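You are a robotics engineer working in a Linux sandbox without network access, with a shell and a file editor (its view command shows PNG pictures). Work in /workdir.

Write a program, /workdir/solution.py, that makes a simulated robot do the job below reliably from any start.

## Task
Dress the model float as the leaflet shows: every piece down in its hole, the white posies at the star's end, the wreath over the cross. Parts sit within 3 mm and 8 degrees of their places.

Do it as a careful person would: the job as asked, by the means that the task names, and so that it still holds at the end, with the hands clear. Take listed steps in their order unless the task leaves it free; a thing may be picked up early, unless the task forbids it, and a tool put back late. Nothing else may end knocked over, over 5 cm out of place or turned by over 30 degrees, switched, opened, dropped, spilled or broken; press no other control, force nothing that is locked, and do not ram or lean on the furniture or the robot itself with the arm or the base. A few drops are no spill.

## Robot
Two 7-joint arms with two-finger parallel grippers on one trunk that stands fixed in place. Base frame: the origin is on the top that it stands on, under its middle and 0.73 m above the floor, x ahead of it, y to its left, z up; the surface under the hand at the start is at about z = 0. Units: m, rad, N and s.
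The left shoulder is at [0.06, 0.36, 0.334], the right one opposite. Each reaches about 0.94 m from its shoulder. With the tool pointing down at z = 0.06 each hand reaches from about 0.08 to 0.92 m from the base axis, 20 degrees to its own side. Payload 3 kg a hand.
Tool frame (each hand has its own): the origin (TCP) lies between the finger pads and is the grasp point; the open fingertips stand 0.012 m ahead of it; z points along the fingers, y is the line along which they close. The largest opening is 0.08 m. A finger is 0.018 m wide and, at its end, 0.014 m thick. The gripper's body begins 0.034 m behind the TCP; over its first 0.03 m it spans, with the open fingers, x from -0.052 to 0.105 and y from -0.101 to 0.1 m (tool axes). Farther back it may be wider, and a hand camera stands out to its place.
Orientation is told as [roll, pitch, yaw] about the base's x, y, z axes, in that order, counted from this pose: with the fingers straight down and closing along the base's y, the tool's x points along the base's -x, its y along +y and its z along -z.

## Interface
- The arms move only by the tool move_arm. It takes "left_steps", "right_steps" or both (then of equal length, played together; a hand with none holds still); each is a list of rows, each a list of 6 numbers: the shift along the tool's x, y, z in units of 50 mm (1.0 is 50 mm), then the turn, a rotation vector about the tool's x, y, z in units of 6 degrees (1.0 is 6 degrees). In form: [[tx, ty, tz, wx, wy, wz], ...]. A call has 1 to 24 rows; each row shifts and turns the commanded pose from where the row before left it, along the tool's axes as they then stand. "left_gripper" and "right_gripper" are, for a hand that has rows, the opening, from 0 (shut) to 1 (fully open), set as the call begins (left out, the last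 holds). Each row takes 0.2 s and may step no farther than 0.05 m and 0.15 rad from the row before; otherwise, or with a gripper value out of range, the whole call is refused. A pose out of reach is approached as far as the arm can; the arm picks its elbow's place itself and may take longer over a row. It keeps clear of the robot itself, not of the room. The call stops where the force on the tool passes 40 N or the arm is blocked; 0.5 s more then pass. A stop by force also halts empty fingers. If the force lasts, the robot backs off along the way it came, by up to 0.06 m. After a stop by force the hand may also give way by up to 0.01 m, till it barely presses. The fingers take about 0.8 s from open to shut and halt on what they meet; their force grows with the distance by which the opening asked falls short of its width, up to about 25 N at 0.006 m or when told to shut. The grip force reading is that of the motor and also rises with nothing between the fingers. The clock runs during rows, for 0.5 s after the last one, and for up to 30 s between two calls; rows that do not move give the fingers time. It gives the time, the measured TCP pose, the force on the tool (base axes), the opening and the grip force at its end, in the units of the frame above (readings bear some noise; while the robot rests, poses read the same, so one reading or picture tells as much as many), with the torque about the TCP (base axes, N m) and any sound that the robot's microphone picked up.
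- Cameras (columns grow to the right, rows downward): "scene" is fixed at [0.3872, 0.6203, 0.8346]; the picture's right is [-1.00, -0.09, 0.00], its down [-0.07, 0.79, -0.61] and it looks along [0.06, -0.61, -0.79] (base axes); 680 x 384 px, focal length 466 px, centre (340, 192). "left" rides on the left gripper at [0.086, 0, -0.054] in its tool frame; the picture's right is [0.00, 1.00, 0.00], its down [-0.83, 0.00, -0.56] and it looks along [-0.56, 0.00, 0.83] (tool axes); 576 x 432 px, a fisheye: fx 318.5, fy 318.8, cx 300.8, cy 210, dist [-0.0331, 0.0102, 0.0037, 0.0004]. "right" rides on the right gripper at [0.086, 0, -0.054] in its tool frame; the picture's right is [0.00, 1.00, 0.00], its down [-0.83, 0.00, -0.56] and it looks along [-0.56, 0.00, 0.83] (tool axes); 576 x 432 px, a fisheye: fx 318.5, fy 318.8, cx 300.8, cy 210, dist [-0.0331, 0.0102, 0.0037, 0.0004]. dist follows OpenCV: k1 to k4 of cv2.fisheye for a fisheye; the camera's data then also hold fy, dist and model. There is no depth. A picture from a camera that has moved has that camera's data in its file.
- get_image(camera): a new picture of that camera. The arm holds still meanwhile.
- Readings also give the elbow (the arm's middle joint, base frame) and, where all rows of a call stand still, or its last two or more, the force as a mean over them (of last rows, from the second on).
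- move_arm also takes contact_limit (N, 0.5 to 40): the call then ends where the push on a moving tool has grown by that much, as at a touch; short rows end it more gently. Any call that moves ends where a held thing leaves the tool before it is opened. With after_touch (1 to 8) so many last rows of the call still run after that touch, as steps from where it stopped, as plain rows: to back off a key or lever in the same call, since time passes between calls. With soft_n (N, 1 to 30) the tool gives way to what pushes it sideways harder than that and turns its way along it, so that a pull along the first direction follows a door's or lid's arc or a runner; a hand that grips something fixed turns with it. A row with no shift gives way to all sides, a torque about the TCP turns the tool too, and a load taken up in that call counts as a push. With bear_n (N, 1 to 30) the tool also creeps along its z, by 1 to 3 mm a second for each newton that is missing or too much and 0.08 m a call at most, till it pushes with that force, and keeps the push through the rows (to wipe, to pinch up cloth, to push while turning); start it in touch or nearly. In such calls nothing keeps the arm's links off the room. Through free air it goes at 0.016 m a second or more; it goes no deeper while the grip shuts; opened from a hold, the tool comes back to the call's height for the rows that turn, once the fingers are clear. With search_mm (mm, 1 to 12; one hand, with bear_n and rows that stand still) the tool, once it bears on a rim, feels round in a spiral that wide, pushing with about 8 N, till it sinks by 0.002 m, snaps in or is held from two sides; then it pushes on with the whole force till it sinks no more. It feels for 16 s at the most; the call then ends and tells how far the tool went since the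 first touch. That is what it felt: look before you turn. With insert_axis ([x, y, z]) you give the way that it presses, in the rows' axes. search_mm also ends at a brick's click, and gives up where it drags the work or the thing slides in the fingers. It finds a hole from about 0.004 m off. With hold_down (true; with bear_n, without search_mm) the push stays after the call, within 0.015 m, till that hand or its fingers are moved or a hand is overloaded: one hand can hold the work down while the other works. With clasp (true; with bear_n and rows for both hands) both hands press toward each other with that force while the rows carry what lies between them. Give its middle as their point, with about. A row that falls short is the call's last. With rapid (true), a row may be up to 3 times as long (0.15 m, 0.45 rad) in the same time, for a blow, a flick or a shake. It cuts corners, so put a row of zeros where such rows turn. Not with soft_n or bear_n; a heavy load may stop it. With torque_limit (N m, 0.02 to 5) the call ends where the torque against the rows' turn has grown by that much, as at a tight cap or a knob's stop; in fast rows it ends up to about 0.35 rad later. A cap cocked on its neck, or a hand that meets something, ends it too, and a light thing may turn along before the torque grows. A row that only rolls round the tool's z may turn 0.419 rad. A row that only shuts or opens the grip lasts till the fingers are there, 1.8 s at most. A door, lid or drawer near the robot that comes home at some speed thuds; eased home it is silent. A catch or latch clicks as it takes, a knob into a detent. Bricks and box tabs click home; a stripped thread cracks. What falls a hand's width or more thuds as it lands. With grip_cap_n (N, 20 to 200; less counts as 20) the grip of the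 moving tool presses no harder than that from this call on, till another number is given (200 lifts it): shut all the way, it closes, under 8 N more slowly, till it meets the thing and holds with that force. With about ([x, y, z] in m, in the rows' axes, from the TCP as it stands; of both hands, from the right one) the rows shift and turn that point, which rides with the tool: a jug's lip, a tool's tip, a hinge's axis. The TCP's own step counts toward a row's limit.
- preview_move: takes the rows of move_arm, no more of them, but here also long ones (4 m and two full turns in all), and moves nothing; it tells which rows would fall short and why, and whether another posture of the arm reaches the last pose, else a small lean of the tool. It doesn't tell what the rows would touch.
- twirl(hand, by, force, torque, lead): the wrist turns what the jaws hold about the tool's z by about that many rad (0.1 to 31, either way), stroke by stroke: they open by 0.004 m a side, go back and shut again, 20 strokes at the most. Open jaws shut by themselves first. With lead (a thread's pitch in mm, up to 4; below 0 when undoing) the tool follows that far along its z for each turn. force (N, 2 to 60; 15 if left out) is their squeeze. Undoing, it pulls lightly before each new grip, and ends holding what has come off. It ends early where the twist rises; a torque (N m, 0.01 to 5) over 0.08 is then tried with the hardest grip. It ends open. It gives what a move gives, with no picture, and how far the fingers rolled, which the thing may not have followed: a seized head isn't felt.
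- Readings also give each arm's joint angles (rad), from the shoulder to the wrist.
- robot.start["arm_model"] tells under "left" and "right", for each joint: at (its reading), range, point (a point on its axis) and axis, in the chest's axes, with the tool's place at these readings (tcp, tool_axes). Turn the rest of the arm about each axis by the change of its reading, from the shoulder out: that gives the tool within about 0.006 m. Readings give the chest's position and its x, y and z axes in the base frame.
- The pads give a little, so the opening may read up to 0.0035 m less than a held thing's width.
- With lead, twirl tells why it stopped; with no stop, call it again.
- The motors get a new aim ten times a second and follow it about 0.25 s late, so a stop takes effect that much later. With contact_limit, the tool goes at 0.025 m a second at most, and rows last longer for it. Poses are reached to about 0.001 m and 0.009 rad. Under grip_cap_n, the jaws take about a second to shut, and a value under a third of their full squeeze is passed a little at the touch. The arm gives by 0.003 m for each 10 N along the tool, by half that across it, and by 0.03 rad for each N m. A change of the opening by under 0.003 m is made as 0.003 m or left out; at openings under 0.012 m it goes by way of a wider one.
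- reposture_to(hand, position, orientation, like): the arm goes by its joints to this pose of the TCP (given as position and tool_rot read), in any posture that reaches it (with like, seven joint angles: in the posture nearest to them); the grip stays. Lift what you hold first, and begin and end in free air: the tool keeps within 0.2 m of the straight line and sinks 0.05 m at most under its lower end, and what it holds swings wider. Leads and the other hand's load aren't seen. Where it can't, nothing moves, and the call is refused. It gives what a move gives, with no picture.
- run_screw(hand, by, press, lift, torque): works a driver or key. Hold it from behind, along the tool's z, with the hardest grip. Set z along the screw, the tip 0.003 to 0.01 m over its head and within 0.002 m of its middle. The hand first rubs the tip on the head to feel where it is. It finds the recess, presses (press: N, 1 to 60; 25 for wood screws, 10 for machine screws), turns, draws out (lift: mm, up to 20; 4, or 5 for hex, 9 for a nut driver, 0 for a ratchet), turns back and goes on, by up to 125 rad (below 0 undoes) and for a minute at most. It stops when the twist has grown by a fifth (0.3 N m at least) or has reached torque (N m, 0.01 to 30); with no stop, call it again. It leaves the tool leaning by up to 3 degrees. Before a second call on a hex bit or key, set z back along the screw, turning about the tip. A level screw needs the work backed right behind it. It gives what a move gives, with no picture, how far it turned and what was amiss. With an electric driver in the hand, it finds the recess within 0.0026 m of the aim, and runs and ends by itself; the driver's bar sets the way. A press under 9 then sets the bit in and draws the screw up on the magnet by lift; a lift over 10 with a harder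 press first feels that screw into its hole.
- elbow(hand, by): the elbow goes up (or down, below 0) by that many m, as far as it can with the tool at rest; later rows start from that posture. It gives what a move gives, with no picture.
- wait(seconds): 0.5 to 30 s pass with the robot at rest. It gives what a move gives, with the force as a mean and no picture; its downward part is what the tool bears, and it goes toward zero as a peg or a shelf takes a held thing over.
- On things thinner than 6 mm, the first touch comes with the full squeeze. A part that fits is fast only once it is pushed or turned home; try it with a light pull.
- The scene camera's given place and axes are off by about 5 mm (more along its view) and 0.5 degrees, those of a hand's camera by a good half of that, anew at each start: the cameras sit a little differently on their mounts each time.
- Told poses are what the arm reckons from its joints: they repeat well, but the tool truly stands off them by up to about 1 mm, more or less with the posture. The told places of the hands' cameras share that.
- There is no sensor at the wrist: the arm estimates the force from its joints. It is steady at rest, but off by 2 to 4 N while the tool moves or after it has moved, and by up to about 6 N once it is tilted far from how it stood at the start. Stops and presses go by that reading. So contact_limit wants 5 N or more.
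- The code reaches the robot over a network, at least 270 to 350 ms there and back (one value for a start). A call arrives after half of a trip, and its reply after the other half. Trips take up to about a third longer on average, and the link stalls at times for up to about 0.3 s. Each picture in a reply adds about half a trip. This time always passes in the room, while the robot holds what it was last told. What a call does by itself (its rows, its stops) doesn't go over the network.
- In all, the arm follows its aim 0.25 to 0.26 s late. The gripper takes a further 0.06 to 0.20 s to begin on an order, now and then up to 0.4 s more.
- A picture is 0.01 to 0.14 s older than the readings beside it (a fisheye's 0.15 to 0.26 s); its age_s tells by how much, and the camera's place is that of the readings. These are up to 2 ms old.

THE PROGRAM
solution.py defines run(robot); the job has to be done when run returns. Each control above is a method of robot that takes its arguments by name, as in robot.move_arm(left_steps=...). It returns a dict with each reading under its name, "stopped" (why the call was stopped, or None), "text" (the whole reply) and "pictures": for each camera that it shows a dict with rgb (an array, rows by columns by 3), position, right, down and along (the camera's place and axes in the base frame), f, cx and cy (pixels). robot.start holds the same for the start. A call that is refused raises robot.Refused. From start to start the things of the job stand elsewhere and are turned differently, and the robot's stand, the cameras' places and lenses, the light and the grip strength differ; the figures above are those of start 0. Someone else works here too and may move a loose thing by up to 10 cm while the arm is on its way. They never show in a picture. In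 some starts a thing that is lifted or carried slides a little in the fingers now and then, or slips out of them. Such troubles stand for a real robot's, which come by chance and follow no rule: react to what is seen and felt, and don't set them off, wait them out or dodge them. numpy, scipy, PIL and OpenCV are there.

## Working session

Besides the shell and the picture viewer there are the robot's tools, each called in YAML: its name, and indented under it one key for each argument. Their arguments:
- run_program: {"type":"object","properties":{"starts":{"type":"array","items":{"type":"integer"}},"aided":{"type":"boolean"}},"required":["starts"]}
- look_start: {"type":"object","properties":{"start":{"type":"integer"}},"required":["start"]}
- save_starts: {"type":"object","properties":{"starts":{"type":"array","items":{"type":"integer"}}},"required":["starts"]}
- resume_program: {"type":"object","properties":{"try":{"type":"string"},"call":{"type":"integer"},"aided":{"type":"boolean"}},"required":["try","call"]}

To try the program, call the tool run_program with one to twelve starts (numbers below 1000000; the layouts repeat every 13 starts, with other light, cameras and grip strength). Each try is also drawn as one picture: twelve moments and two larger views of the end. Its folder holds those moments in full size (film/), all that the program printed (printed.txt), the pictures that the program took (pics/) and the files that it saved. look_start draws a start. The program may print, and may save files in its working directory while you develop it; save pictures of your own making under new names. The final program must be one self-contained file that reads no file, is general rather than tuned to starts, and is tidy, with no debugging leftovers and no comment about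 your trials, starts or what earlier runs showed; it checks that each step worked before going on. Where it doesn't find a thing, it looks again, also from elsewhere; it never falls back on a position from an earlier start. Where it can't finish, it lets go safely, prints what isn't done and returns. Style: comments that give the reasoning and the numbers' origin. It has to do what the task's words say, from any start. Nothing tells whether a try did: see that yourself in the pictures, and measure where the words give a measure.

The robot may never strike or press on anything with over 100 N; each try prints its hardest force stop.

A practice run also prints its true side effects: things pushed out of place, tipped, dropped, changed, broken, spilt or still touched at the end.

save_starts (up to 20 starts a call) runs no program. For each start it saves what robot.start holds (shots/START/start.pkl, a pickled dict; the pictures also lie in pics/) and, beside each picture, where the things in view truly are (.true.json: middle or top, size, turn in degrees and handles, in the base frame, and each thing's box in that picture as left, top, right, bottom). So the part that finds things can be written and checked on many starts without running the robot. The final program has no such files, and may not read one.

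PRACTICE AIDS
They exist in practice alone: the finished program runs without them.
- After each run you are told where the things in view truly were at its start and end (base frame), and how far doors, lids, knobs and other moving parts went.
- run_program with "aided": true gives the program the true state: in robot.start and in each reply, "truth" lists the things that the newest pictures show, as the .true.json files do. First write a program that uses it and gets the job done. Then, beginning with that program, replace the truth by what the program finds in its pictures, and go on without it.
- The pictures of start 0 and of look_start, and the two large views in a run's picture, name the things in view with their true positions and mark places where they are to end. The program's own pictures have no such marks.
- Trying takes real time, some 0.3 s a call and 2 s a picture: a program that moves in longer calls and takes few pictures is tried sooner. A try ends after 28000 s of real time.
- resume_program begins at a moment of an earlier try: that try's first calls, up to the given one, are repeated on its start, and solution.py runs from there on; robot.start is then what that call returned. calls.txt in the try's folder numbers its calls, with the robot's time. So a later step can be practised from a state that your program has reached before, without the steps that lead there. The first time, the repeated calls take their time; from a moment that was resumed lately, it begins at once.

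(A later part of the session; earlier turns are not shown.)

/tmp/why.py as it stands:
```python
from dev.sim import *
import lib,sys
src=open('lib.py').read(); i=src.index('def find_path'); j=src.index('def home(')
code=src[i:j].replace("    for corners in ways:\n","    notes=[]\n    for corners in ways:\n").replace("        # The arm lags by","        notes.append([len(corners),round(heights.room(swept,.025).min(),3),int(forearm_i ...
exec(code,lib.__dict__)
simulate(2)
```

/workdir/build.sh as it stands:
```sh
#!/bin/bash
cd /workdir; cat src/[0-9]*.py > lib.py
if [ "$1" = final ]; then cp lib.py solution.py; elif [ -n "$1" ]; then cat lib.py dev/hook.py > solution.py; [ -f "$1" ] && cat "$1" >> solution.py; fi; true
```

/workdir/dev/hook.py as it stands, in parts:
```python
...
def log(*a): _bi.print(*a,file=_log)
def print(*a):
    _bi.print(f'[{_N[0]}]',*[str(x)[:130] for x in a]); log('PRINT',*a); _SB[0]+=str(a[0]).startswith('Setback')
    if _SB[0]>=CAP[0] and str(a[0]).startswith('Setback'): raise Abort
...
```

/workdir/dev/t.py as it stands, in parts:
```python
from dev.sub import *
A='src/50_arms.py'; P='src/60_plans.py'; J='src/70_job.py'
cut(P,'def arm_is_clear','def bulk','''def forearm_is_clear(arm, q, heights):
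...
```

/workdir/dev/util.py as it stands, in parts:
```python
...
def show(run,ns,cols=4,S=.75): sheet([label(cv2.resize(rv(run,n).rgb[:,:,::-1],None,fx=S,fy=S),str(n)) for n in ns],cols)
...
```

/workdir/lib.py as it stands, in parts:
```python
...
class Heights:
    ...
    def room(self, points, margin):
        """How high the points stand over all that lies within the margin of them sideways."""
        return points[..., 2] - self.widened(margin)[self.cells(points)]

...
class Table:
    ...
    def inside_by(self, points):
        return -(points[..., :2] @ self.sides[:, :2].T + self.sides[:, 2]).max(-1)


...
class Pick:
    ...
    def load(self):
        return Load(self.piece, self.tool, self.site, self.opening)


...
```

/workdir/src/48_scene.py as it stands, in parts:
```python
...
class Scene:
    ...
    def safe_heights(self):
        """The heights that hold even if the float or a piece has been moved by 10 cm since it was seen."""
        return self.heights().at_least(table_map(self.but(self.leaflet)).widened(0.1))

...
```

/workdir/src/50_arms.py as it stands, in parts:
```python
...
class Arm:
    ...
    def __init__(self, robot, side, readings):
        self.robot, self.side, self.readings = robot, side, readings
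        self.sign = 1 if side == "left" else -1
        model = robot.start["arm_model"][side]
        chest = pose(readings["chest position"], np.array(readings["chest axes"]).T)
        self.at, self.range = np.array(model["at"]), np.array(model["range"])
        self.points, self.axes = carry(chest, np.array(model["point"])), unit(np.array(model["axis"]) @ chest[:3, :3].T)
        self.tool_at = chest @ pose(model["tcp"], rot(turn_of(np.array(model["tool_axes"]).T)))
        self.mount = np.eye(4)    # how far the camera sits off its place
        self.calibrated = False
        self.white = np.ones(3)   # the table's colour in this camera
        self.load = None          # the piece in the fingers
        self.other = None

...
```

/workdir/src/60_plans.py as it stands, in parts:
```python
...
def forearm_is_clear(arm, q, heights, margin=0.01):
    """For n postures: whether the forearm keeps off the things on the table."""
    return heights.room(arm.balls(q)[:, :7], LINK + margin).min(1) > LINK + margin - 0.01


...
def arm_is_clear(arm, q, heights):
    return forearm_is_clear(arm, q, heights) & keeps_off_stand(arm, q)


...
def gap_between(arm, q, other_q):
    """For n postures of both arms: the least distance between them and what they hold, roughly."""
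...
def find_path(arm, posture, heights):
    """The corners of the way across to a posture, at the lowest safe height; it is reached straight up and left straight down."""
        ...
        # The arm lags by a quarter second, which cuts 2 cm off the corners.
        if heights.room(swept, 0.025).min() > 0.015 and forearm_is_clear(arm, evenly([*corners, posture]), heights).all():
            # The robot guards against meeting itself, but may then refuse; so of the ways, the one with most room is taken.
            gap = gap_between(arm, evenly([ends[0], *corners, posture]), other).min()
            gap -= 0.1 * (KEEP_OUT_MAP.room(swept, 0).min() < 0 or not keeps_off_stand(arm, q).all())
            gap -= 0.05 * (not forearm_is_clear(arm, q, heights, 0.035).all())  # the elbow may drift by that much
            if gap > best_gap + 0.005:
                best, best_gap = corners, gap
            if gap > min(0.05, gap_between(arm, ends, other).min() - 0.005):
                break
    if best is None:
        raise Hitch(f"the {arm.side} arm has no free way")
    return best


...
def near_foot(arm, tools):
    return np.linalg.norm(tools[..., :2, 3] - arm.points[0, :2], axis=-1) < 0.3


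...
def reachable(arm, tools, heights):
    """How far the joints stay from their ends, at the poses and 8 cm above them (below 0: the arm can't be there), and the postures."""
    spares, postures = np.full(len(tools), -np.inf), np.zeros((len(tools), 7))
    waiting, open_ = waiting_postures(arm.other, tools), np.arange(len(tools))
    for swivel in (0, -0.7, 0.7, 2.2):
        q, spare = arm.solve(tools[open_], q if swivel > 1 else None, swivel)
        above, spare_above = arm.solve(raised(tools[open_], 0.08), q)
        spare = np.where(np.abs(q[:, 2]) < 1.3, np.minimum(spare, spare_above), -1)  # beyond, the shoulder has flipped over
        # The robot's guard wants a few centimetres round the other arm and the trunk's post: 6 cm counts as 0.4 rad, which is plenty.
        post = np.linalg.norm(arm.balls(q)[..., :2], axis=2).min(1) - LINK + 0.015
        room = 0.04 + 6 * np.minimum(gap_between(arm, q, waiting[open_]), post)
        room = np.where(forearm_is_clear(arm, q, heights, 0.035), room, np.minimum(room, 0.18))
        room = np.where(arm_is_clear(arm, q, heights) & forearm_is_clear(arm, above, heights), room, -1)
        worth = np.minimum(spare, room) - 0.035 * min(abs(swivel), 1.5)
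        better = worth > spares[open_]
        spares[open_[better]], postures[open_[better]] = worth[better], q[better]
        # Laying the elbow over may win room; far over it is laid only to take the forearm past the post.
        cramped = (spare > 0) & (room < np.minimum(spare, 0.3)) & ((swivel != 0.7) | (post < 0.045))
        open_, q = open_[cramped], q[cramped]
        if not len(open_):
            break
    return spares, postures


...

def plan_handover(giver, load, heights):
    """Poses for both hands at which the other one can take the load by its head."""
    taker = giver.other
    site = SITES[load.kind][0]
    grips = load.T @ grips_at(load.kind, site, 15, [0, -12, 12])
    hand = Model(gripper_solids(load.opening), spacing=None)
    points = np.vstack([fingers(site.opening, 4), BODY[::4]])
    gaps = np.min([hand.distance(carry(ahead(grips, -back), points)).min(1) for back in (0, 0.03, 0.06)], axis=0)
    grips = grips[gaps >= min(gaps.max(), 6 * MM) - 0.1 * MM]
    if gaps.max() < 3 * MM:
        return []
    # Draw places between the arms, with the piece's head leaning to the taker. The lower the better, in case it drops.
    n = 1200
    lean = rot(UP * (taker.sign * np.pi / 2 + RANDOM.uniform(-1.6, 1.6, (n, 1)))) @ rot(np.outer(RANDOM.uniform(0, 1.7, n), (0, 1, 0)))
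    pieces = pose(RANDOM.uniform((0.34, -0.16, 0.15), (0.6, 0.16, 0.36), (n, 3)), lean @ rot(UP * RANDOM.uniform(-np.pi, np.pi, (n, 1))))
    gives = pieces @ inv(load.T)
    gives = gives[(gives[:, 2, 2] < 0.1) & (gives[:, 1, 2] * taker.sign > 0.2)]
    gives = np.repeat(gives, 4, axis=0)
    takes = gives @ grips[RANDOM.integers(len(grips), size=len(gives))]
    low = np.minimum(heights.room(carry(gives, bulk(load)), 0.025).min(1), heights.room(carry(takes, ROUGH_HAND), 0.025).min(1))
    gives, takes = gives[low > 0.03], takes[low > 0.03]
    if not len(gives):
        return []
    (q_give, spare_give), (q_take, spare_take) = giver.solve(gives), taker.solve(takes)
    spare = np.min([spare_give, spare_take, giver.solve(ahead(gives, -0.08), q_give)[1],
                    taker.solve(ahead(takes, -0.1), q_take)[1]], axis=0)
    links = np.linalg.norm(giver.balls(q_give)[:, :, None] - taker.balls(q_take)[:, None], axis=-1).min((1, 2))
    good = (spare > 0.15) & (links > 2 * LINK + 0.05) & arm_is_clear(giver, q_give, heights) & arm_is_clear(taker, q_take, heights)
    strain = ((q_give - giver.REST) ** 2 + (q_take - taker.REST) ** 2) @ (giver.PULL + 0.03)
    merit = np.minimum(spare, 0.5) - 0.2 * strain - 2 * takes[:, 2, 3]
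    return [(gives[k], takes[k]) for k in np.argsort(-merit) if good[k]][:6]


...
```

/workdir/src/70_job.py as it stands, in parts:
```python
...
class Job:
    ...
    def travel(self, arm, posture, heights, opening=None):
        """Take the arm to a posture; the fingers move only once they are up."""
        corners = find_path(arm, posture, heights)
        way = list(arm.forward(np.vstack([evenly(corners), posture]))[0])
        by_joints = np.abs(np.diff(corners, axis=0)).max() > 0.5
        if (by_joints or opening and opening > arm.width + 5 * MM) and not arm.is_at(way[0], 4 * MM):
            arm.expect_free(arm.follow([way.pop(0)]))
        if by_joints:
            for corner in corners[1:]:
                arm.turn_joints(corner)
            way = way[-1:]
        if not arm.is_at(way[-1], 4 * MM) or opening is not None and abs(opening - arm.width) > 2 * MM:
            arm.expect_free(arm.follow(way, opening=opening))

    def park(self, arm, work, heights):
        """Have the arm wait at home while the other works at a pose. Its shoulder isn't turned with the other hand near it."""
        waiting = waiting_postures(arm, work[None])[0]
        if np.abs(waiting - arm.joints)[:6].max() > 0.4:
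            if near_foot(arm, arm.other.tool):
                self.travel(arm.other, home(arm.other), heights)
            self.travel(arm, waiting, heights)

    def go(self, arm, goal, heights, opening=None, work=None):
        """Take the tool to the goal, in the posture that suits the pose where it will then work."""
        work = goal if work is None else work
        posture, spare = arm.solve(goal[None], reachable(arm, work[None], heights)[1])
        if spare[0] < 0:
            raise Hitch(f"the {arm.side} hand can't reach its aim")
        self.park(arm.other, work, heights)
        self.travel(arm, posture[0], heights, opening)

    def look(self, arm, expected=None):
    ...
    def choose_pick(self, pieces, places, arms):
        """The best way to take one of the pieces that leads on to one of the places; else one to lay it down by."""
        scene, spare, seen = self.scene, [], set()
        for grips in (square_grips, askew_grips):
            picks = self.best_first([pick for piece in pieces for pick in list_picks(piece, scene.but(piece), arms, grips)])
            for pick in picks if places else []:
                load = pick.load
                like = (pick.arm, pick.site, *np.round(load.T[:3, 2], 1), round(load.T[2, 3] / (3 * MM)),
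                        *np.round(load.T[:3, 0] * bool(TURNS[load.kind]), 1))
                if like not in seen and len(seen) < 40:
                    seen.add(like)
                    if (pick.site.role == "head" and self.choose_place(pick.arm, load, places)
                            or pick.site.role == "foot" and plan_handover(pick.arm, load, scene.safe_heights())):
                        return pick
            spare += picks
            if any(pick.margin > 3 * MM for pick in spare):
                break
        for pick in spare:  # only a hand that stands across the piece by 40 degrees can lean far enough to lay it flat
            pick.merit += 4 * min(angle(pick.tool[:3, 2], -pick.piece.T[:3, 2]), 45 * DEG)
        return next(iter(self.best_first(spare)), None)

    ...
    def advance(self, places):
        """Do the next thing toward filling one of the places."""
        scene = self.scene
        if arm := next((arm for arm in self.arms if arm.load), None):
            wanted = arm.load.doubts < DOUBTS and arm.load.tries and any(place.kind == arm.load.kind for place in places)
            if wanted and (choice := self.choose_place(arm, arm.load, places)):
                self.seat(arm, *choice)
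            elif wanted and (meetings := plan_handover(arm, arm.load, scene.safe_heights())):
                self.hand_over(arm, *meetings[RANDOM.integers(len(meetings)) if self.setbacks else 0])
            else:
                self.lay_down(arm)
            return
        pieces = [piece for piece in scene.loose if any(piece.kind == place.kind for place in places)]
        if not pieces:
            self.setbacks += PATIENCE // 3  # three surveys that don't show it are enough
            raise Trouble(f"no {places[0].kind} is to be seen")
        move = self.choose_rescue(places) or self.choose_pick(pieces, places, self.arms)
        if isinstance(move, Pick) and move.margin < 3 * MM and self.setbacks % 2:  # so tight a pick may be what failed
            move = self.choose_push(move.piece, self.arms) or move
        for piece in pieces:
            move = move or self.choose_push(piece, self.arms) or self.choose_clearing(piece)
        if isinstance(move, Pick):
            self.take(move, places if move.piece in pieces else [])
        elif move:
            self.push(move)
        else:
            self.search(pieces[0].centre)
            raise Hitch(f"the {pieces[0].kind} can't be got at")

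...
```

```bash
cd /workdir && n=$(grep -n "couldn't look" runs/021_start70/log.txt | head -1 | cut -d: -f1); sed -n "$((n-60)),$((n+1))p" runs/021_start70/log.txt | grep -v '  fit ' | tail -32 | cut -c1-260
```

```text
    [786] t1365 r move n16 [-118.6  239.7   85.7] q [ 1.2  0.9  0.9  1.7 -1.1  1.3  0.4] F [0. 2. 1.] w79.9   
    [787] REFUSED right reposture_to [ 1.2  0.9  0.9  1.7 -1.1  1.3  0.4] [ 2.2  0.7 -0.1  1.5 -0.8  1.3 -0.9] the right arm's order was refused: it found no way there; nothing moved
    [789] t1369 r move n16 [-150.6  274.6  158.8] q [ 1.4  1.1  1.1  1.5 -1.6  1.8 -0.7] F [1. 1. 2.] w79.9   
    [790] look right v235
  searched: missing {'white posy': 1} []
> search [ 552. -282.   78.]
    [791] PREVIEW right hand would fall short: row 7, 8 (row 7: the arm would meet the robot's body; short by 0.032 m and 0.0 rad; another posture of the arm reaches the last pose)
    [792] PREVIEW right hand would fall short: row 7, 8 (row 7: the arm would meet the robot's body; short by 0.032 m and 0.0 rad; another posture of the arm reaches the last pose)
    [793] PREVIEW right hand would fall short: row 7, 8 (row 7: the arm would meet the robot's body; short by 0.032 m and 0.0 rad; another posture of the arm reaches the last pose)
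> search [400. -20. 120.]
    [794] PREVIEW right hand would fall short: row 7, 8 (row 7: the arm would meet the robot's body; short by 0.032 m and 0.0 rad; another posture of the arm reaches the last pose)
    [795] PREVIEW right hand would fall short: row 7, 8 (row 7: the arm would meet the robot's body; short by 0.032 m and 0.0 rad; another posture of the arm reaches the last pose)
    [796] PREVIEW right hand would fall short: row 7, 8 (row 7: the arm would meet the robot's body; short by 0.032 m and 0.0 rad; another posture of the arm reaches the last pose)
> search [360. 200.  32.]
    [797] PREVIEW right hand would fall short: row 7, 8 (row 7: the arm would meet the robot's body; short by 0.032 m and 0.0 rad; another posture of the arm reaches the last pose)
    [798] PREVIEW right hand would fall short: row 7, 8 (row 7: the arm would meet the robot's body; short by 0.032 m and 0.0 rad; another posture of the arm reaches the last pose)
    [799] PREVIEW right hand would fall short: row 7, 8 (row 7: the arm would meet the robot's body; short by 0.032 m and 0.0 rad; another posture of the arm reaches the last pose)
> search [260. 100.  32.]
    [800] PREVIEW right hand would fall short: row 7, 8 (row 7: the arm would meet the robot's body; short by 0.032 m and 0.0 rad; another posture of the arm reaches the last pose)
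    [801] PREVIEW right hand would fall short: row 7, 8 (row 7: the arm would meet the robot's body; short by 0.032 m and 0.0 rad; another posture of the arm reaches the last pose)
    [802] PREVIEW right hand would fall short: row 7, 8 (row 7: the arm would meet the robot's body; short by 0.032 m and 0.0 rad; another posture of the arm reaches the last pose)
  scene float [384. -36.] 130.3 boards 2 seated 9 missing {'white posy': 1} odd ['lantern[107. 230.  13.]'] cpu 24
PRINT Setback: no white posy is to be seen.
> survey
    [803] PREVIEW right hand would fall short: row 7, 8 (row 7: the arm would meet the robot's body; short by 0.032 m and 0.0 rad; another posture of the arm reaches the last pose)
    [804] PREVIEW right hand would fall short: row 7, 8 (row 7: the arm would meet the robot's body; short by 0.032 m and 0.0 rad; another posture of the arm reaches the last pose)
    [805] PREVIEW right hand would fall short: row 7, 8 (row 7: the arm would meet the robot's body; short by 0.032 m and 0.0 rad; another posture of the arm reaches the last pose)
    [806] PREVIEW right hand would fall short: row 7, 8 (row 7: the arm would meet the robot's body; short by 0.032 m and 0.0 rad; another posture of the arm reaches the last pose)
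    [807] PREVIEW right hand would fall short: row 7, 8 (row 7: the arm would meet the robot's body; short by 0.032 m and 0.0 rad; another posture of the arm reaches the last pose)
    [808] PREVIEW right hand would fall short: row 7, 8 (row 7: the arm would meet the robot's body; short by 0.032 m and 0.0 rad; another posture of the arm reaches the last pose)
PRINT Setback: the left camera couldn't look over the table.
> survey
```

```bash
cd /workdir && n=$(grep -n "\[786\]" runs/021_start70/log.txt | head -1 | cut -d: -f1); sed -n "$((n-30)),$((n))p" runs/021_start70/log.txt | grep -v '  fit ' | tail -22 | cut -c1-200; grep -n -A26 "def hiding_places" src/48_scene.py; grep -c 'REFUSED' runs/0{19,20,21}_start*/log.txt | tr '\n' ' ' | sed 's/runs.//g; s/.log.txt//g'
```

```text
    [764] t1326 r repo n0 [109.  153.5 188.3] q [ 0.2  0.3  1.3  2.3 -0.5  0.7  0.3] F [-0.  2.  1.] w79.9   
    [765] look right v232
    [766] t1330 r repo n0 [173.1 187.4 187.9] q [ 1.1  0.2  0.2  2.2 -0.   0.7 -1.3] F [0. 1. 0.] w79.9   
    [767] look right v233
  searched: missing {'white posy': 1} ['lantern[107. 230.  13.] 0.56']
> search [-72. 294.   6.]
    [768] t1336 r repo n0 [ 486.8 -148.6  307.7] q [ 0.4 -0.2  0.1  2.3 -0.   1.  -1. ] F [-0.  1.  1.] w79.9   
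    [769] t1339 r repo n0 [ 391.5 -514.3  387.2] q [-0.4 -0.6 -0.   2.5 -0.   1.2 -0.8] F [1. 1. 1.] w79.9   
    OTHER POSTURE [ 2.05 -0.33 -2.47  1.64 -0.05  1.25 -0.76] [ 2.16 -0.3  -2.6   1.64  0.    1.25 -0.79]
    [770] t1342 l repo n0 [629.6 645.1 363.2] q [ 2.1 -0.3 -2.5  1.6 -0.1  1.3 -0.8] F [ 1. -2.  0.] w79.6   
    [772] t1344 r move n3 [ 391.4 -514.9  504.2] q [-0.4 -0.6 -0.   2.2 -0.   1.5 -0.8] F [1. 1. 0.] w79.9   
    OTHER POSTURE [ 0.71 -0.02 -0.05  1.53  0.05  1.65  0.49] [ 0.84 -0.02 -0.18  1.53  0.05  1.65  0.5 ]
    [773] t1346 r repo n0 [478.9 -21.6 548.4] q [ 0.7 -0.  -0.1  1.5  0.1  1.7  0.5] F [-1.  1.  1.] w79.9   
    [774] REFUSED right reposture_to [ 0.7 -0.  -0.1  1.5  0.1  1.7  0.5] [ 2.1  0.5 -0.3  0.9  0.1  1.8  1.8] the right arm's order was refused: it found no way there; nothing moved
    [775] PREVIEW right hand would fall short: row 13, 14, 15, 16, 17, 18, 19, 20, 21, 22, 23, 24 (row 13: the arm would meet the other arm; short by 0.02 m and 0.0 rad; another posture of the arm rea
    [777] t1349 r move n1 [479.4 -21.4 584.3] q [ 0.7  0.  -0.   1.4  0.1  1.8  0.5] F [-1.  1.  1.] w79.9   
    [778] REFUSED right reposture_to [ 0.7  0.  -0.   1.4  0.1  1.8  0.5] [ 2.1  0.4 -0.4  1.   0.1  1.8  0.9] the right arm's order was refused: it found no way there; nothing moved
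    [780] t1355 r move n21 [-114.8  238.7  586. ] q [ 1.3  0.5  0.9  0.9 -0.4  1.9  1.1] F [0. 2. 1.] w79.9   
    [782] t1358 r move n10 grip=1.0 [-116.2  240.8  164.1] q [ 1.   0.7  1.   1.9 -0.8  1.   1.5] F [-1.  1.  0.] w79.9   
    [783] look right v234
    [784] REFUSED right reposture_to [ 1.   0.7  1.   1.9 -0.8  1.   1.5] [ 1.6  0.7  0.4  1.7 -0.8  1.1  0.3] the right arm's order was refused: it found no way there; nothing moved
    [786] t1365 r move n16 [-118.6  239.7   85.7] q [ 1.2  0.9  0.9  1.7 -1.1  1.3  0.4] F [0. 2. 1.] w79.9   
223:    def hiding_places(self, backdrops):
224-        """Where a missing piece is likeliest: where its colours show unexplained, then where the table showed least."""
225-        places = [seed for material, kinds in TELLTALES.items() if any(self.missing(kind) > 0 for kind in kinds)
226-                  for seed in unexplained(backdrops, material, self.could_hold_piece)]
227-        cells = np.mgrid[-0.1:0.95:0.02, -0.7:0.7:0.02, 0:1].reshape(3, -1).T
228-        cells[:, 2] = 0.012 - table_map(self.fixtures).room(cells, 0)
229-        cells = cells[self.could_hold_piece(cells) & (cells[:, 2] < 0.15) & (self.table.inside_by(cells) > 0.03)]
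230-        seen = sum(b.gain_at(cells, 0, 0)[1] for b in backdrops) + RANDOM.uniform(0, 2, len(cells))
231-        # Pieces that fall come to rest near the float and the boards as a rule.
232-        seen += 10 * table_map([self.float, *self.boards]).apart(cells, 0.01)
233-        places = places[:3] + list(cells[np.argsort(seen)])
234-        kept = []
235-        while places and len(kept) < 6:
236-            kept.append(places[0])
237-            places = [place for place in places if np.linalg.norm(place - kept[-1]) > 0.12]
238-        return kept
239-
240-    def accept(self, guesses, backdrops, least_gain, least_support):
241-        """Take the clearest guess against its rivals, let it explain its pixels away, and go on with the next."""
242-        while guesses := self.ranked(guesses, least_gain):
243-            leader, seeing = guesses[0]
244-            rivals = [guess for guess, _ in guesses if np.linalg.norm(guess.centre - leader.centre) < 0.025]
245-            guesses = [pair for pair in guesses if pair[0] not in rivals]
246-            best, best_rate = None, 0
247-            for count, guess in enumerate(rivals[:30]):
248-                # A true pose has over 0.6 of its outline on edges as a rule; a false one that has the right colours, 0.4.
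249-                if count >= 4 and best and best.support > 0.6:
019_start52:0 019_start53:0 019_start54:0 019_start55:2 019_start56:0 019_start57:0 020_start58:0 020_start59:0 020_start60:0 020_start61:0 020_start62:2 020_start63:0 020_start64:0 021_start67:0 021_start70:4 021_start71:0 021_start73:0 021_start74:0 021_start75:0 021_start77:0 
```

```bash
cd /workdir && export OMP_NUM_THREADS=1 OPENBLAS_NUM_THREADS=1 && python - <<'E'
from dev.sub import *
f='src/70_job.py'
sub(f,'''        corners = find_path(arm, posture, heights)
''','''        corners, arm.parked = find_path(arm, posture, heights), False
''')
sub(f,'''            self.travel(arm, waiting, heights)
''','''            self.travel(arm, waiting, heights)
        arm.parked = True
''')
sub(f,'''        self.park(arm.other, work, heights)
        self.travel(arm, posture[0], heights, opening)
''','''        # An arm that only has to turn its shoulder back does so once this hand has left its foot.
        leaving = near_foot(arm.other, arm.tool) and not near_foot(arm.other, np.array([goal, work])).any()
        if not (leaving and arm.other.parked):
            self.park(arm.other, work, heights)
        self.travel(arm, posture[0], heights, opening)
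        self.park(arm.other, work, heights)
''')
sub(f,'plan_handover(pick.arm, load, scene.safe_heights())','plan_handover(pick.arm, load, scene)')
sub(f,'plan_handover(arm, arm.load, scene.safe_heights())','plan_handover(arm, arm.load, scene)')
sub('src/50_arms.py','''        self.calibrated = False
''','''        self.calibrated = self.parked = False
''')
f='src/60_plans.py'
sub(f,'''def plan_handover(giver, load, heights):
    """Poses for both hands at which the other one can take the load by its head."""
    taker = giver.other
''','''def plan_handover(giver, load, scene):
    """Poses for both hands at which the other one can take the load by its head."""
    taker, heights = giver.other, scene.safe_heights()
''')
sub(f,'''with the piece's head leaning to the taker. The lower the better, in case it drops.
''','''with the piece's head leaning to the taker.
''')
sub(f,'''    merit = np.minimum(spare, 0.5) - 0.2 * strain - 2 * takes[:, 2, 3]
''','''    # Should it drop, a piece may bounce and roll about as far as it fell: so the lower and the farther from the edge, the better.
    merit = np.minimum(spare, 0.5) - 0.2 * strain - 2 * takes[:, 2, 3] + 4 * np.minimum(scene.table.inside_by(takes[:, :3, 3]), 0.3)
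''')
sub(f,'''        room = np.where(arm_is_clear(arm, q, heights) & forearm_is_clear(arm, above, heights), room, -1)
''','''        room = np.where(arm_is_clear(arm, q, heights) & forearm_is_clear(arm, above, heights), room, -1)
        room[(tools[open_, 0, 3] < -0.02) & (tools[open_, 1, 3] * arm.sign < 0)] = -1  # wound round the post, it couldn't get back
''')
sub('src/48_scene.py','cells = np.mgrid[-0.1:0.95:0.02, -0.7:0.7:0.02, 0:1]','cells = np.mgrid[0:0.95:0.02, -0.7:0.7:0.02, 0:1]')
E
./build.sh; grep -n "plan_handover" dev/*.py | cut -c1-80 | head -5; python -m dev.carry /tmp/c1.pkl 5 2 | cut -c1-150; python -m dev.carry2 /tmp/c1.pkl
```

```text
dev/p1.py:15:            L=k.load; ok=p in pieces and (J.choose_place(k.arm,L,pl
dev/r1.py:33:        plans=plan_handover(R,H); log('handover',len(plans),'%.2fs'
start 5
   RESCUE Pick knocker [547. -67.   9.] r foot-2 m2.0 tilt21 pitch118 
   hover failed r foot-2 m2.0 tilt21 pitch118 [547. -66.   9.]
Setback: seen from near by, the knocker can't be got at.
   RESCUE Pick knocker [547. -66.   9.] r foot-2 m2.0 tilt21 pitch118 
   handover knocker right
   handover pink posy right
   handover lantern right
The float is dressed.
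5 robot t 1036 calls 361 repostures 93 cpu 103
start 2
   handover knocker right
   handover candlestick right
   handover white posy right
   handover pink posy right
   handover lantern right
The float is dressed.
2 robot t 1102 calls 390 repostures 113 cpu 108
take           len 1.2 mean z 0.052  <15cm 0.18  <7cm 0.03 risk 0.01
hand_over      len 5.4 mean z 0.224  <15cm 0.37  <7cm 0.12 risk 0.49
seat-look      len 17.7 mean z 0.214  <15cm 1.60  <7cm 0.00 risk 1.74
seat           len 4.1 mean z 0.171  <15cm 0.14  <7cm 0.00 risk 0.09
total [28.38  2.29  0.15  2.32]
```

View /workdir/pics/a.png

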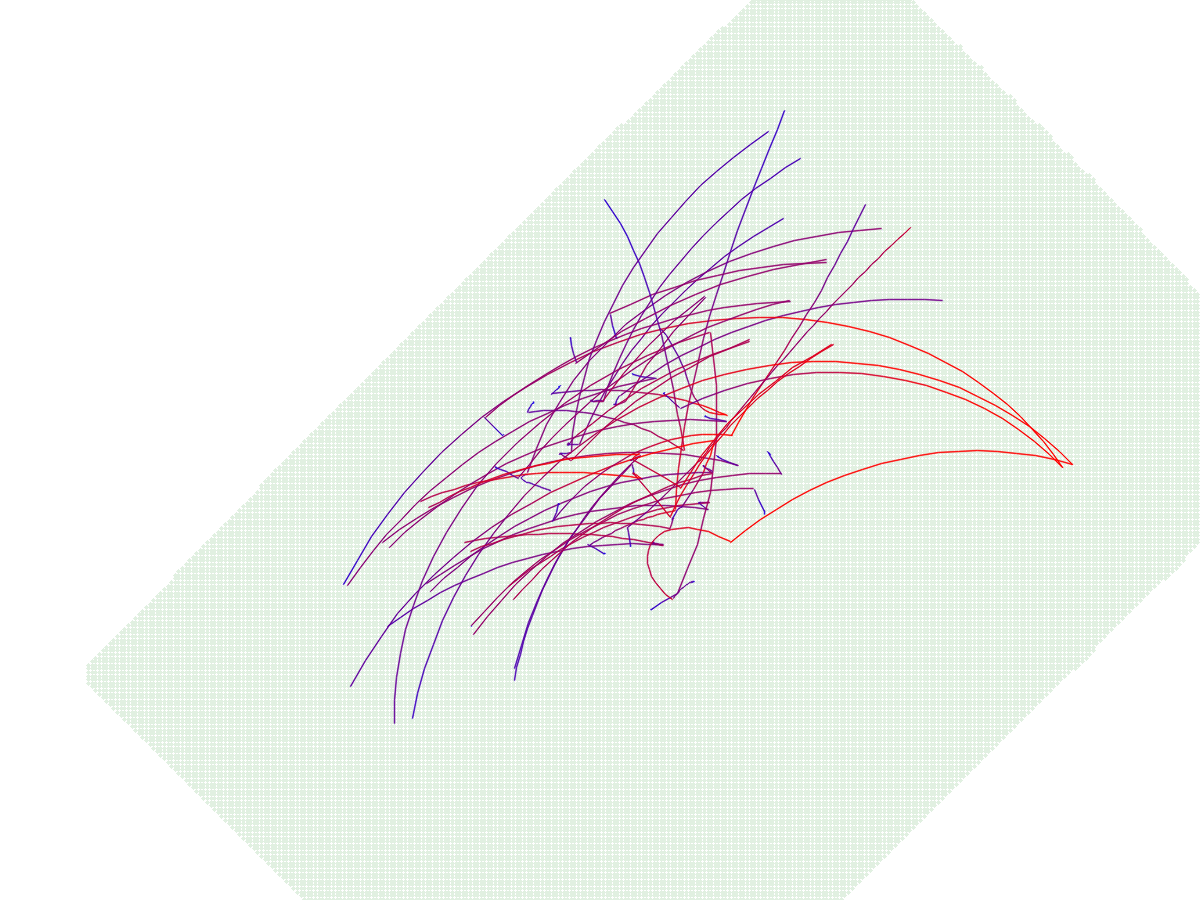

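```bash
cd /workdir && export OMP_NUM_THREADS=1 OPENBLAS_NUM_THREADS=1 && python - <<'E'
from dev.util import *
P=load('/tmp/c1.pkl')
for i,(st,k,W,t,T) in enumerate(P):
    if W[-1][1]<-.48:
        for st,k,W,t,T in P[i-3:i+4]: print(st,k,(W[0]*1e3).round(),(W[-1]*1e3).round(),round(t))
        print()
E
sed -i 's/simulate(2)/simulate(5);simulate(2)/' /tmp/why.py; python -c "exec(open('/tmp/why.py').read())" | grep ends | cut -c1-330
```

```text
take white posy [262. 285.  43.] [262. 285.  73.] 421
seat-look white posy [262. 285.  73.] [262. 285. 133.] 424
seat-look white posy [262. 285. 133.] [ 558. -151.  288.] 426
seat-look white posy [ 558. -151.  288.] [ 392. -514.  366.] 428
seat-look white posy [ 392. -514.  366.] [457. -89. 196.] 430
seat white posy [458. -89. 196.] [474. -71. 155.] 436
seat white posy [474. -71. 155.] [474. -71. 119.] 439

take lantern [113. 209.  14.] [113. 209.  44.] 773
hand_over lantern [113. 209.  44.] [113. 209. 144.] 776
hand_over lantern [113. 209. 144.] [ 488. -114.  279.] 778
hand_over lantern [ 488. -114.  279.] [ 395. -525.  387.] 781
hand_over lantern [ 395. -525.  387.] [ 309. -145.  316.] 783
seat-look lantern [ 309. -145.  316.] [245. -80. 268.] 816
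seat-look lantern [245. -80. 268.] [245. -80. 208.] 818

right white posy [[262.0, 285.0, 95.0], [460.0, -87.0, 218.0]] ends 0.06 2 -0.056 1 | 2 -0.019 1 | 2 0.031 1 0.04 1 1 1 | 2 0.122 1 0.04 1 1 1 | 2 0.235 1 0.04 1 1 1 | 3 -0.032 1 |
right lantern [[104.0, 214.0, 49.0], [301.0, -149.0, 323.0]] ends 0.09 2 -0.073 1 | 2 -0.022 1 | 2 0.047 1 0.03 1 1 1 | 2 0.107 1 0.01 1 1 1 | 2 0.194 1 -0 1 1 1 | 3 -0.073 1 |
```

```bash
cd /workdir && export OMP_NUM_THREADS=1 OPENBLAS_NUM_THREADS=1 && python - <<'E'
from dev.sub import *
f='src/60_plans.py'
cut(f,'    # Should it drop, a piece','    return [(gives[k], takes[k])','''    # Should it drop, a piece may bounce and roll about as far as it fell: so it should be low, and that far from the table's edge.
    fall, to_edge = takes[:, 2, 3], scene.table.inside_by(takes[:, :3, 3])
    merit = np.minimum(spare, 0.5) - 0.2 * strain - 2 * fall - 4 * np.maximum(fall - to_edge, 0)
''')
sub(f,'''            if gap > min(0.05, gap_between(arm, ends, other).min() - 0.005):
''','''            # A load isn't taken on a long, high way round for the sake of the last centimetres.
            if gap > min(0.027 if arm.load else 0.05, gap_between(arm, ends, other).min() - 0.005):
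''')
E
./build.sh; show(){ n=$(grep -n "PRINT.*$2" runs/$1/log.txt | sed -n "${4:-1}p" | cut -d: -f1); sed -n "$((n-$3)),$((n))p" runs/$1/log.txt | grep -v 'fit confirm' | sed 's/ q \[[^]]*\]//' | cut -c1-170; echo; }; show 021_start67 "hands met" 26; show 021_start67 "hands met" 20 2;  show 021_start67 "board isn" 14
```

```text
    [587] t967 r move n1 grip=0.0 [100.5 212.9  20.8] F [ 0.  3. -1.] w24.5   
    [588] t969 r move n6 [100.3 213.7  51. ] F [-0.  3. -1.] w24.5   
    [589] look right v160
      fit find_load lantern n181 s0.51 w0.49 d[-0.4 -0.   0.2] r[-0.3  0.2 -0.5] 
      load lantern [-40.7  -0.5 -18.6] [0.83 0.01 0.55] doubts 0
> hand_over right  
    [591] t973 r move n4 [ 99.5 213.1 191. ] F [ 1.  4. -1.] w24.5   
    [592] t976 r repo n0 [467.1 -99.4 291.8] F [ 1.  3. -2.] w24.5   
    [593] t978 r repo n0 [ 391.3 -514.6  388. ] F [ 1.  1. -1.] w24.5   
    [594] t982 l repo n0 [391.6 514.8 388. ] F [-1. -1.  2.] w46.5   
    [595] t986 r repo n0 [541.6 -12.1 261.8] F [-2.  3.  0.] w24.2   
    [596] look right v161
      fit find_load lantern n184 s0.50 w0.47 d[0.1 0.2 0.6] r[ 0.1 -0.2 -0.2] 
      load lantern [-40.7  -0.5 -18.6] [0.83 0.01 0.55] doubts 0
    [597] t990 l repo n0 [488.6  24.4 333.2] F [-2. -1.  0.] w46.5   
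    [599] t991 l move n1 grip=0.44 [488.   26.1 333.2] F [-2. -1.  0.] w35.3   
    [600] look left v162
      fit hand_over lantern n102 s0.71 w0.69 d[-1.3  0.2 -1.6] r[-0.4 -1.2  0.5] 
    [602] t995 l move n3 cont=6 [513.6   5.3 287.5] F [-3. -1.  2.] w35.3   
    [603] look left v163
      fit hand_over lantern n221 s0.68 w0.68 d[-1.2  0.3 -1.8] r[-0.2 -1.6  1. ] 
    [605] t998 l move n2 cont=6 [525.2  -2.2 272.3] F [-2. -1.  0.] w35.3 stopped in row 2 (left hand): TOUCH (hand on the other arm)  
    [606] t1000 l move n5 [482.8  28.9 340.3] F [-2. -1. -1.] w35.3   
    [607] look right v164
      fit find_load lantern n190 s0.45 w0.43 d[0.4 0.7 1. ] r[ 0.7 -0.5 -0.1] 
      load lantern [-42.1   0.2 -17.8] [ 0.79 -0.    0.61] doubts 0
PRINT Setback: the hands met.

      fit find_load lantern n190 s0.45 w0.43 d[0.4 0.7 1. ] r[ 0.7 -0.5 -0.1] 
      load lantern [-42.1   0.2 -17.8] [ 0.79 -0.    0.61] doubts 0
PRINT Setback: the hands met.
> hand_over right  
    [608] t1005 l repo n0 [391.3 514.7 388.1] F [-1. -2.  1.] w35.3   
    [609] t1007 r repo n0 [581.7 113.8 248.2] F [-2.  2. -1.] w24.2   
    [610] look right v165
      fit find_load lantern n172 s0.70 w0.70 d[-0.1 -0.   0. ] r[0. 0. 0.] 
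      load lantern [-42.1   0.1 -17.8] [ 0.79 -0.    0.61] doubts 0
    [611] t1010 l repo n0 [572.1 188.3 310.4] F [-3. -1. -1.] w35.3   
    [612] look left v166
      fit hand_over lantern n96 s0.75 w0.78 d[ 0.5 -2.6  1.6] r[ 1.6  1.1 -0.4] 
    [614] t1014 l move n3 cont=6 [576.5 147.3 272.5] F [-3.  0.  0.] w35.3   
    [615] look left v167
      fit hand_over lantern n213 s0.68 w0.66 d[ 0.1 -2.6  1.9] r[ 1.3  1.2 -0.4] 
    [617] t1017 l move n2 cont=6 [578.  134.1 258.6] F [-2. -0.  1.] w35.7 stopped in row 2 (left hand): TOUCH (hand on the other arm)  
    [618] t1018 l move n5 [570.2 196.  316.6] F [-2. -1. -1.] w35.3   
    [619] look right v168
      fit find_load lantern n169 s0.71 w0.72 d[ 0.  -0.   0.1] r[ 0.1 -0.1 -0.1] 
      load lantern [-42.1   0.3 -17.8] [ 0.79 -0.    0.61] doubts 0
PRINT Setback: the hands met.

    [724] t1183 r move n5 cont=6 [ 534.2 -163.4   53.8] F [2. 0. 1.] w18.9   
    [725] t1185 r move n1 grip=0.0 [ 534.1 -163.5   53.8] F [2. 1. 1.] w11.5   
    [726] t1187 r move n6 [ 533.3 -163.6   83.8] F [ 1.  0. -0.] w11.5   
    [727] look right v195
      fit find_load taper n75 s0.42 w0.51 d[ 0.2 -0.1  0. ] r[-0.   0.   0.1] 
      load taper [-0.4 -0.1 33.6] [-0.07  0.   -1.  ] doubts 0
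> seat right taper@[ 34. -72.] 
    [729] t1192 r move n15 [401.8  36.5 263.3] F [1. 0. 0.] w11.5   
    [730] look right v196
      fit find_load taper n77 s0.70 w0.73 d[-0.1  0.   0. ] r[ 0.1  0.1 -0.1] 
      load taper [-0.4  0.  33.6] [-0.08 -0.   -1.  ] doubts 0
PRINT Setback: the board isn't where it was.
```

```bash
cd /workdir && cat > dev/show.sh <<'E'
#!/bin/bash
# show.sh run pattern nlines [nth] [all]
n=$(grep -n "PRINT.*$2" runs/$1/log.txt | sed -n "${4:-1}p" | cut -d: -f1); sed -n "$((n-$3)),$((n))p" runs/$1/log.txt | grep -v "${5:-fit confirm}" | sed 's/ q \[[^]]*\]//' | cut -c1-${W:-170}; echo
E
chmod +x dev/show.sh; dev/show.sh 021_start67 "board isn" 4 1 zzz; grep -n -A22 "def confirm" src/48_scene.py; W=250 dev/show.sh 021_start73 "mound doesn" 34;  W=250 dev/show.sh 021_start73 "mound doesn" 12 2; W=250 dev/show.sh 021_start73 "mound doesn" 12 3; grep -A32 "PRINT.*mound doesn" runs/021_start73/log.txt | tail -33 | grep -v 'fit confirm' | sed 's/ q \[[^]]*\]//' | cut -c1-200 | tail -14
```

```text
      load taper [-0.4  0.  33.6] [-0.08 -0.   -1.  ] doubts 0
      fit confirm float n136 s0.89 w0.88 d[0.2 0.1 0. ] r[ 0. -0.  0.] 
      fit confirm board n61 s0.85 w0.85 d[ 0.3  0.7 -0. ] r[0. 0. 0.] 
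      fit confirm board n101 s0.23 w0.21 d[-4.3 -4.6  0. ] r[-0.  -0.   3.2] 
PRINT Setback: the board isn't where it was.

141:    def confirm(self, views):
142-        """Measure the float and the boards anew, as far as they show; what is stuck in them goes along."""
143-        for thing in (self.float, *self.boards):
144-            fit = Fit(thing.model, thing.T, views, SETTLED, others=self.around(thing), spreads=(5, 2.5, 1.2))
145-            if fit.count < 80:
146-                continue
147-            if fit.weakest < 0.3 or np.linalg.norm((fit.T - thing.T)[:3, 3]) > 8 * MM:
148-                raise Trouble(f"the {thing.kind} isn't where it was")
149-            for piece in self.loose:
150-                if self.holder_of(piece) is thing:
151-                    piece.T = fit.T @ inv(thing.T) @ piece.T
152-            thing.T = fit.T
153-        for place, piece in self.seated.items():
154-            piece.T = self.goal(place)
155-
156-    def take_stock(self, views, earlier):
157-        """Find all the rest. From an earlier scene come the float's heading and the places that were filled."""
158-        backdrops = [Backdrop(view, self.table, self.fixtures) for view in views]
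159-        ends = [self.float.T, self.float.T @ flat_pose(0, 0, 0, np.pi)]
160-        if earlier:
161-            self.float.T = max(ends, key=lambda T: T[:3, 0] @ earlier.float.T[:3, 0])
162-        else:  # only the star's end has a slot; the other one is bare deck
163-            slot = np.array([(x, SLOT[1] + y, DECK) for x in (-6, -3, 0, 3, 6) for y in (-1.5, 1.5)]) * MM
      load mound [ 0.  -0.  14.2] [ 0.01  0.   -1.  ] doubts 0
> seat right mound@[0. 0.] 
    [103] t207 r move n4 [ 58.8 167.5 196. ] F [ 1. -2.  0.] w54.6   
    [104] t210 r repo n0 [ 454.5 -159.1  225.3] F [-1. -0.  2.] w54.6   
    [105] t212 r repo n0 [ 391.  -514.6  388.4] F [ 1. -2.  1.] w54.6   
    [106] t216 l repo n0 [391.8 515.  388. ] F [0. 3. 1.] w80.0   
    OTHER POSTURE [ 0.57  0.06  0.22  2.28 -0.15  0.91 -0.72] [ 0.68  0.06  0.11  2.28 -0.15  0.91 -0.73]
    [107] t219 r repo n0 [421.8 -12.5 222. ] F [-1. -2.  1.] w54.6   
    [108] look right v034
      fit find_load mound n220 s0.44 w0.41 d[-0.7  4.  -0.5] r[ 0.  -1.   0.1] 
      load mound [ 0.  -0.  14.2] [ 0.01  0.   -1.  ] doubts 0
    [110] t223 r move n5 [422.1  -3.6 154.3] F [ 1. -0.  3.] w54.6   
    [111] look right v035
      fit find_load mound n225 s0.41 w0.33 d[-0.3  2.3  0. ] r[ 0.  -0.6 -0.1] 
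      load mound [ 0.  -0.  14.2] [ 0.01  0.   -1.  ] doubts 0
    [113] t226 r move n2 cont=6 [422.2  -2.5 138.7] F [ 1. -1.  1.] w54.6   
    [114] look right v036
      fit find_load mound n224 s0.42 w0.36 d[-0.2  1.9  0. ] r[ 0.  -0.3 -0.2] 
      load mound [ 0.  -0.  14.2] [ 0.01  0.   -1.  ] doubts 0
    [116] t230 r move n6 cont=6 [421.7  -2.4 133.1] F [-1. -2.  2.] w54.5 stopped in row 4 (right hand): TOUCH  
    [117] t235 r move n3 bear=8 sear=4 [421.2  -5.4 131. ] F [ 0. -1.  2.] w54.5 stopped in row 3 (right hand): it sank and bears again, or is held from two sides e 
    [118] look right v037
      fit find_load mound n223 s0.40 w0.39 d[-0.4  3.1  0.1] r[-0.   0.3 -0.3] 
      load mound [ 0.  -0.  14.2] [ 0.01  0.   -1.  ] doubts 0
    [119] t238 r move n6 [420.7  -5.3 162.7] F [ 1. -1. -1.] w54.5   
PRINT Setback: the mound doesn't go into its place.

    [128] look right v040
      fit find_load mound n224 s0.44 w0.42 d[-0.7  3.   0.1] r[-0.   0.1 -0.3] 
      load mound [ 0.  -0.  14.2] [ 0.01  0.   -1.  ] doubts 0
    [130] t252 r move n6 cont=6 [421.4  -2.4 133. ] F [-1. -1.  3.] w54.5 stopped in row 4 (right hand): TOUCH  
    [131] t262 r move n3 bear=8 sear=4 [418.2  -0.7 129.6] F [-1.  0.  1.] w54.4 stopped in row 3 (right hand): it sank and bears again, or is held from two sides e 
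    [132] look right v041
      fit find_load mound n218 s0.35 w0.36 d[-1.   3.3  0.1] r[ 0.  -0.2 -0.3] 
      load mound [ 0.  -0.  14.2] [ 0.01  0.   -1.  ] doubts 1
    [133] t265 r move n6 [418.4  -0.6 161.6] F [-1. -1.  3.] w54.4   
PRINT Setback: the mound doesn't go into its place.

    [142] look right v044
      fit find_load mound n218 s0.40 w0.40 d[-0.6  3.5  0.1] r[-0.  -0.3 -0.1] 
      load mound [ 0.  -0.  14.2] [ 0.01  0.   -1.  ] doubts 1
    [144] t279 r move n6 cont=6 [421.4  -2.6 131.5] F [-1. -2.  1.] w54.4 stopped in row 5 (right hand): TOUCH  
    [145] t287 r move n3 bear=8 sear=4 [420.6  -2.9 129.8] F [-1. -2.  4.] w54.4 stopped in row 3 (right hand): it sank and bears again, or is held from two sides e 
    [146] look right v045
      fit find_load mound n223 s0.27 w0.28 d[-0.2  1.1  0. ] r[-0.  -0.3 -0.5] 
      load mound [ 0.  -0.  14.2] [ 0.01  0.   -1.  ] doubts 2
    [147] t291 r move n6 [421.3  -3.1 161.7] F [-1. -1.  0.] w54.4   
PRINT Setback: the mound doesn't go into its place.

    [155] t302 r move n2 [421.7  -3.4 207.6] F [-0.  0.  0.] w54.4   
    OTHER POSTURE [ 0.09 -0.03 -0.22  2.47 -0.23  0.67 -1.68] [-0.09 -0.03 -0.04  2.47 -0.23  0.67 -1.69]
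    [156] t304 r repo n0 [ 533.5 -434.9  208.2] F [-0. -1. -0.] w54.4   
    [158] t307 r move n2 [ 532.  -436.8  147.8] F [ 1. -3.  3.] w54.4   
    [159] look right v048
      fit find_load mound n221 s0.39 w0.40 d[-1.1  3.  -0.4] r[-0.   0.2  0. ] 
      load mound [ 2.7 -0.3 10.9] [-0.24  0.01 -0.97] doubts 0
    [160] t310 r repo n0 [ 530.  -439.9   44.2] F [-1. -0. -0.] w54.4   
    [162] t313 r move n2 cont=6 [ 529.6 -439.6   25.3] F [ 2. -2.  1.] w54.4 stopped in row 2 (right hand): TOUCH  
    [163] t314 r move n1 grip=0.77 [ 529.6 -439.6   25.2] F [ 2. -2.  1.] w61.4   
    [164] t316 r move n7 [ 529.2 -439.9   64.6] F [ 1. -1.  1.] w61.4   
> search [ 530. -440.   23.] 
    [166] t318 r move n3 [ 530.  -439.9  165.4] F [ 0. -1.  1.] w61.4   
    OTHER POSTURE [-0.62  0.02  0.44  2.46  0.38  0.68  1.36] [-0.16  0.01 -0.02  2.46  0.39  0.69  1.35]
```

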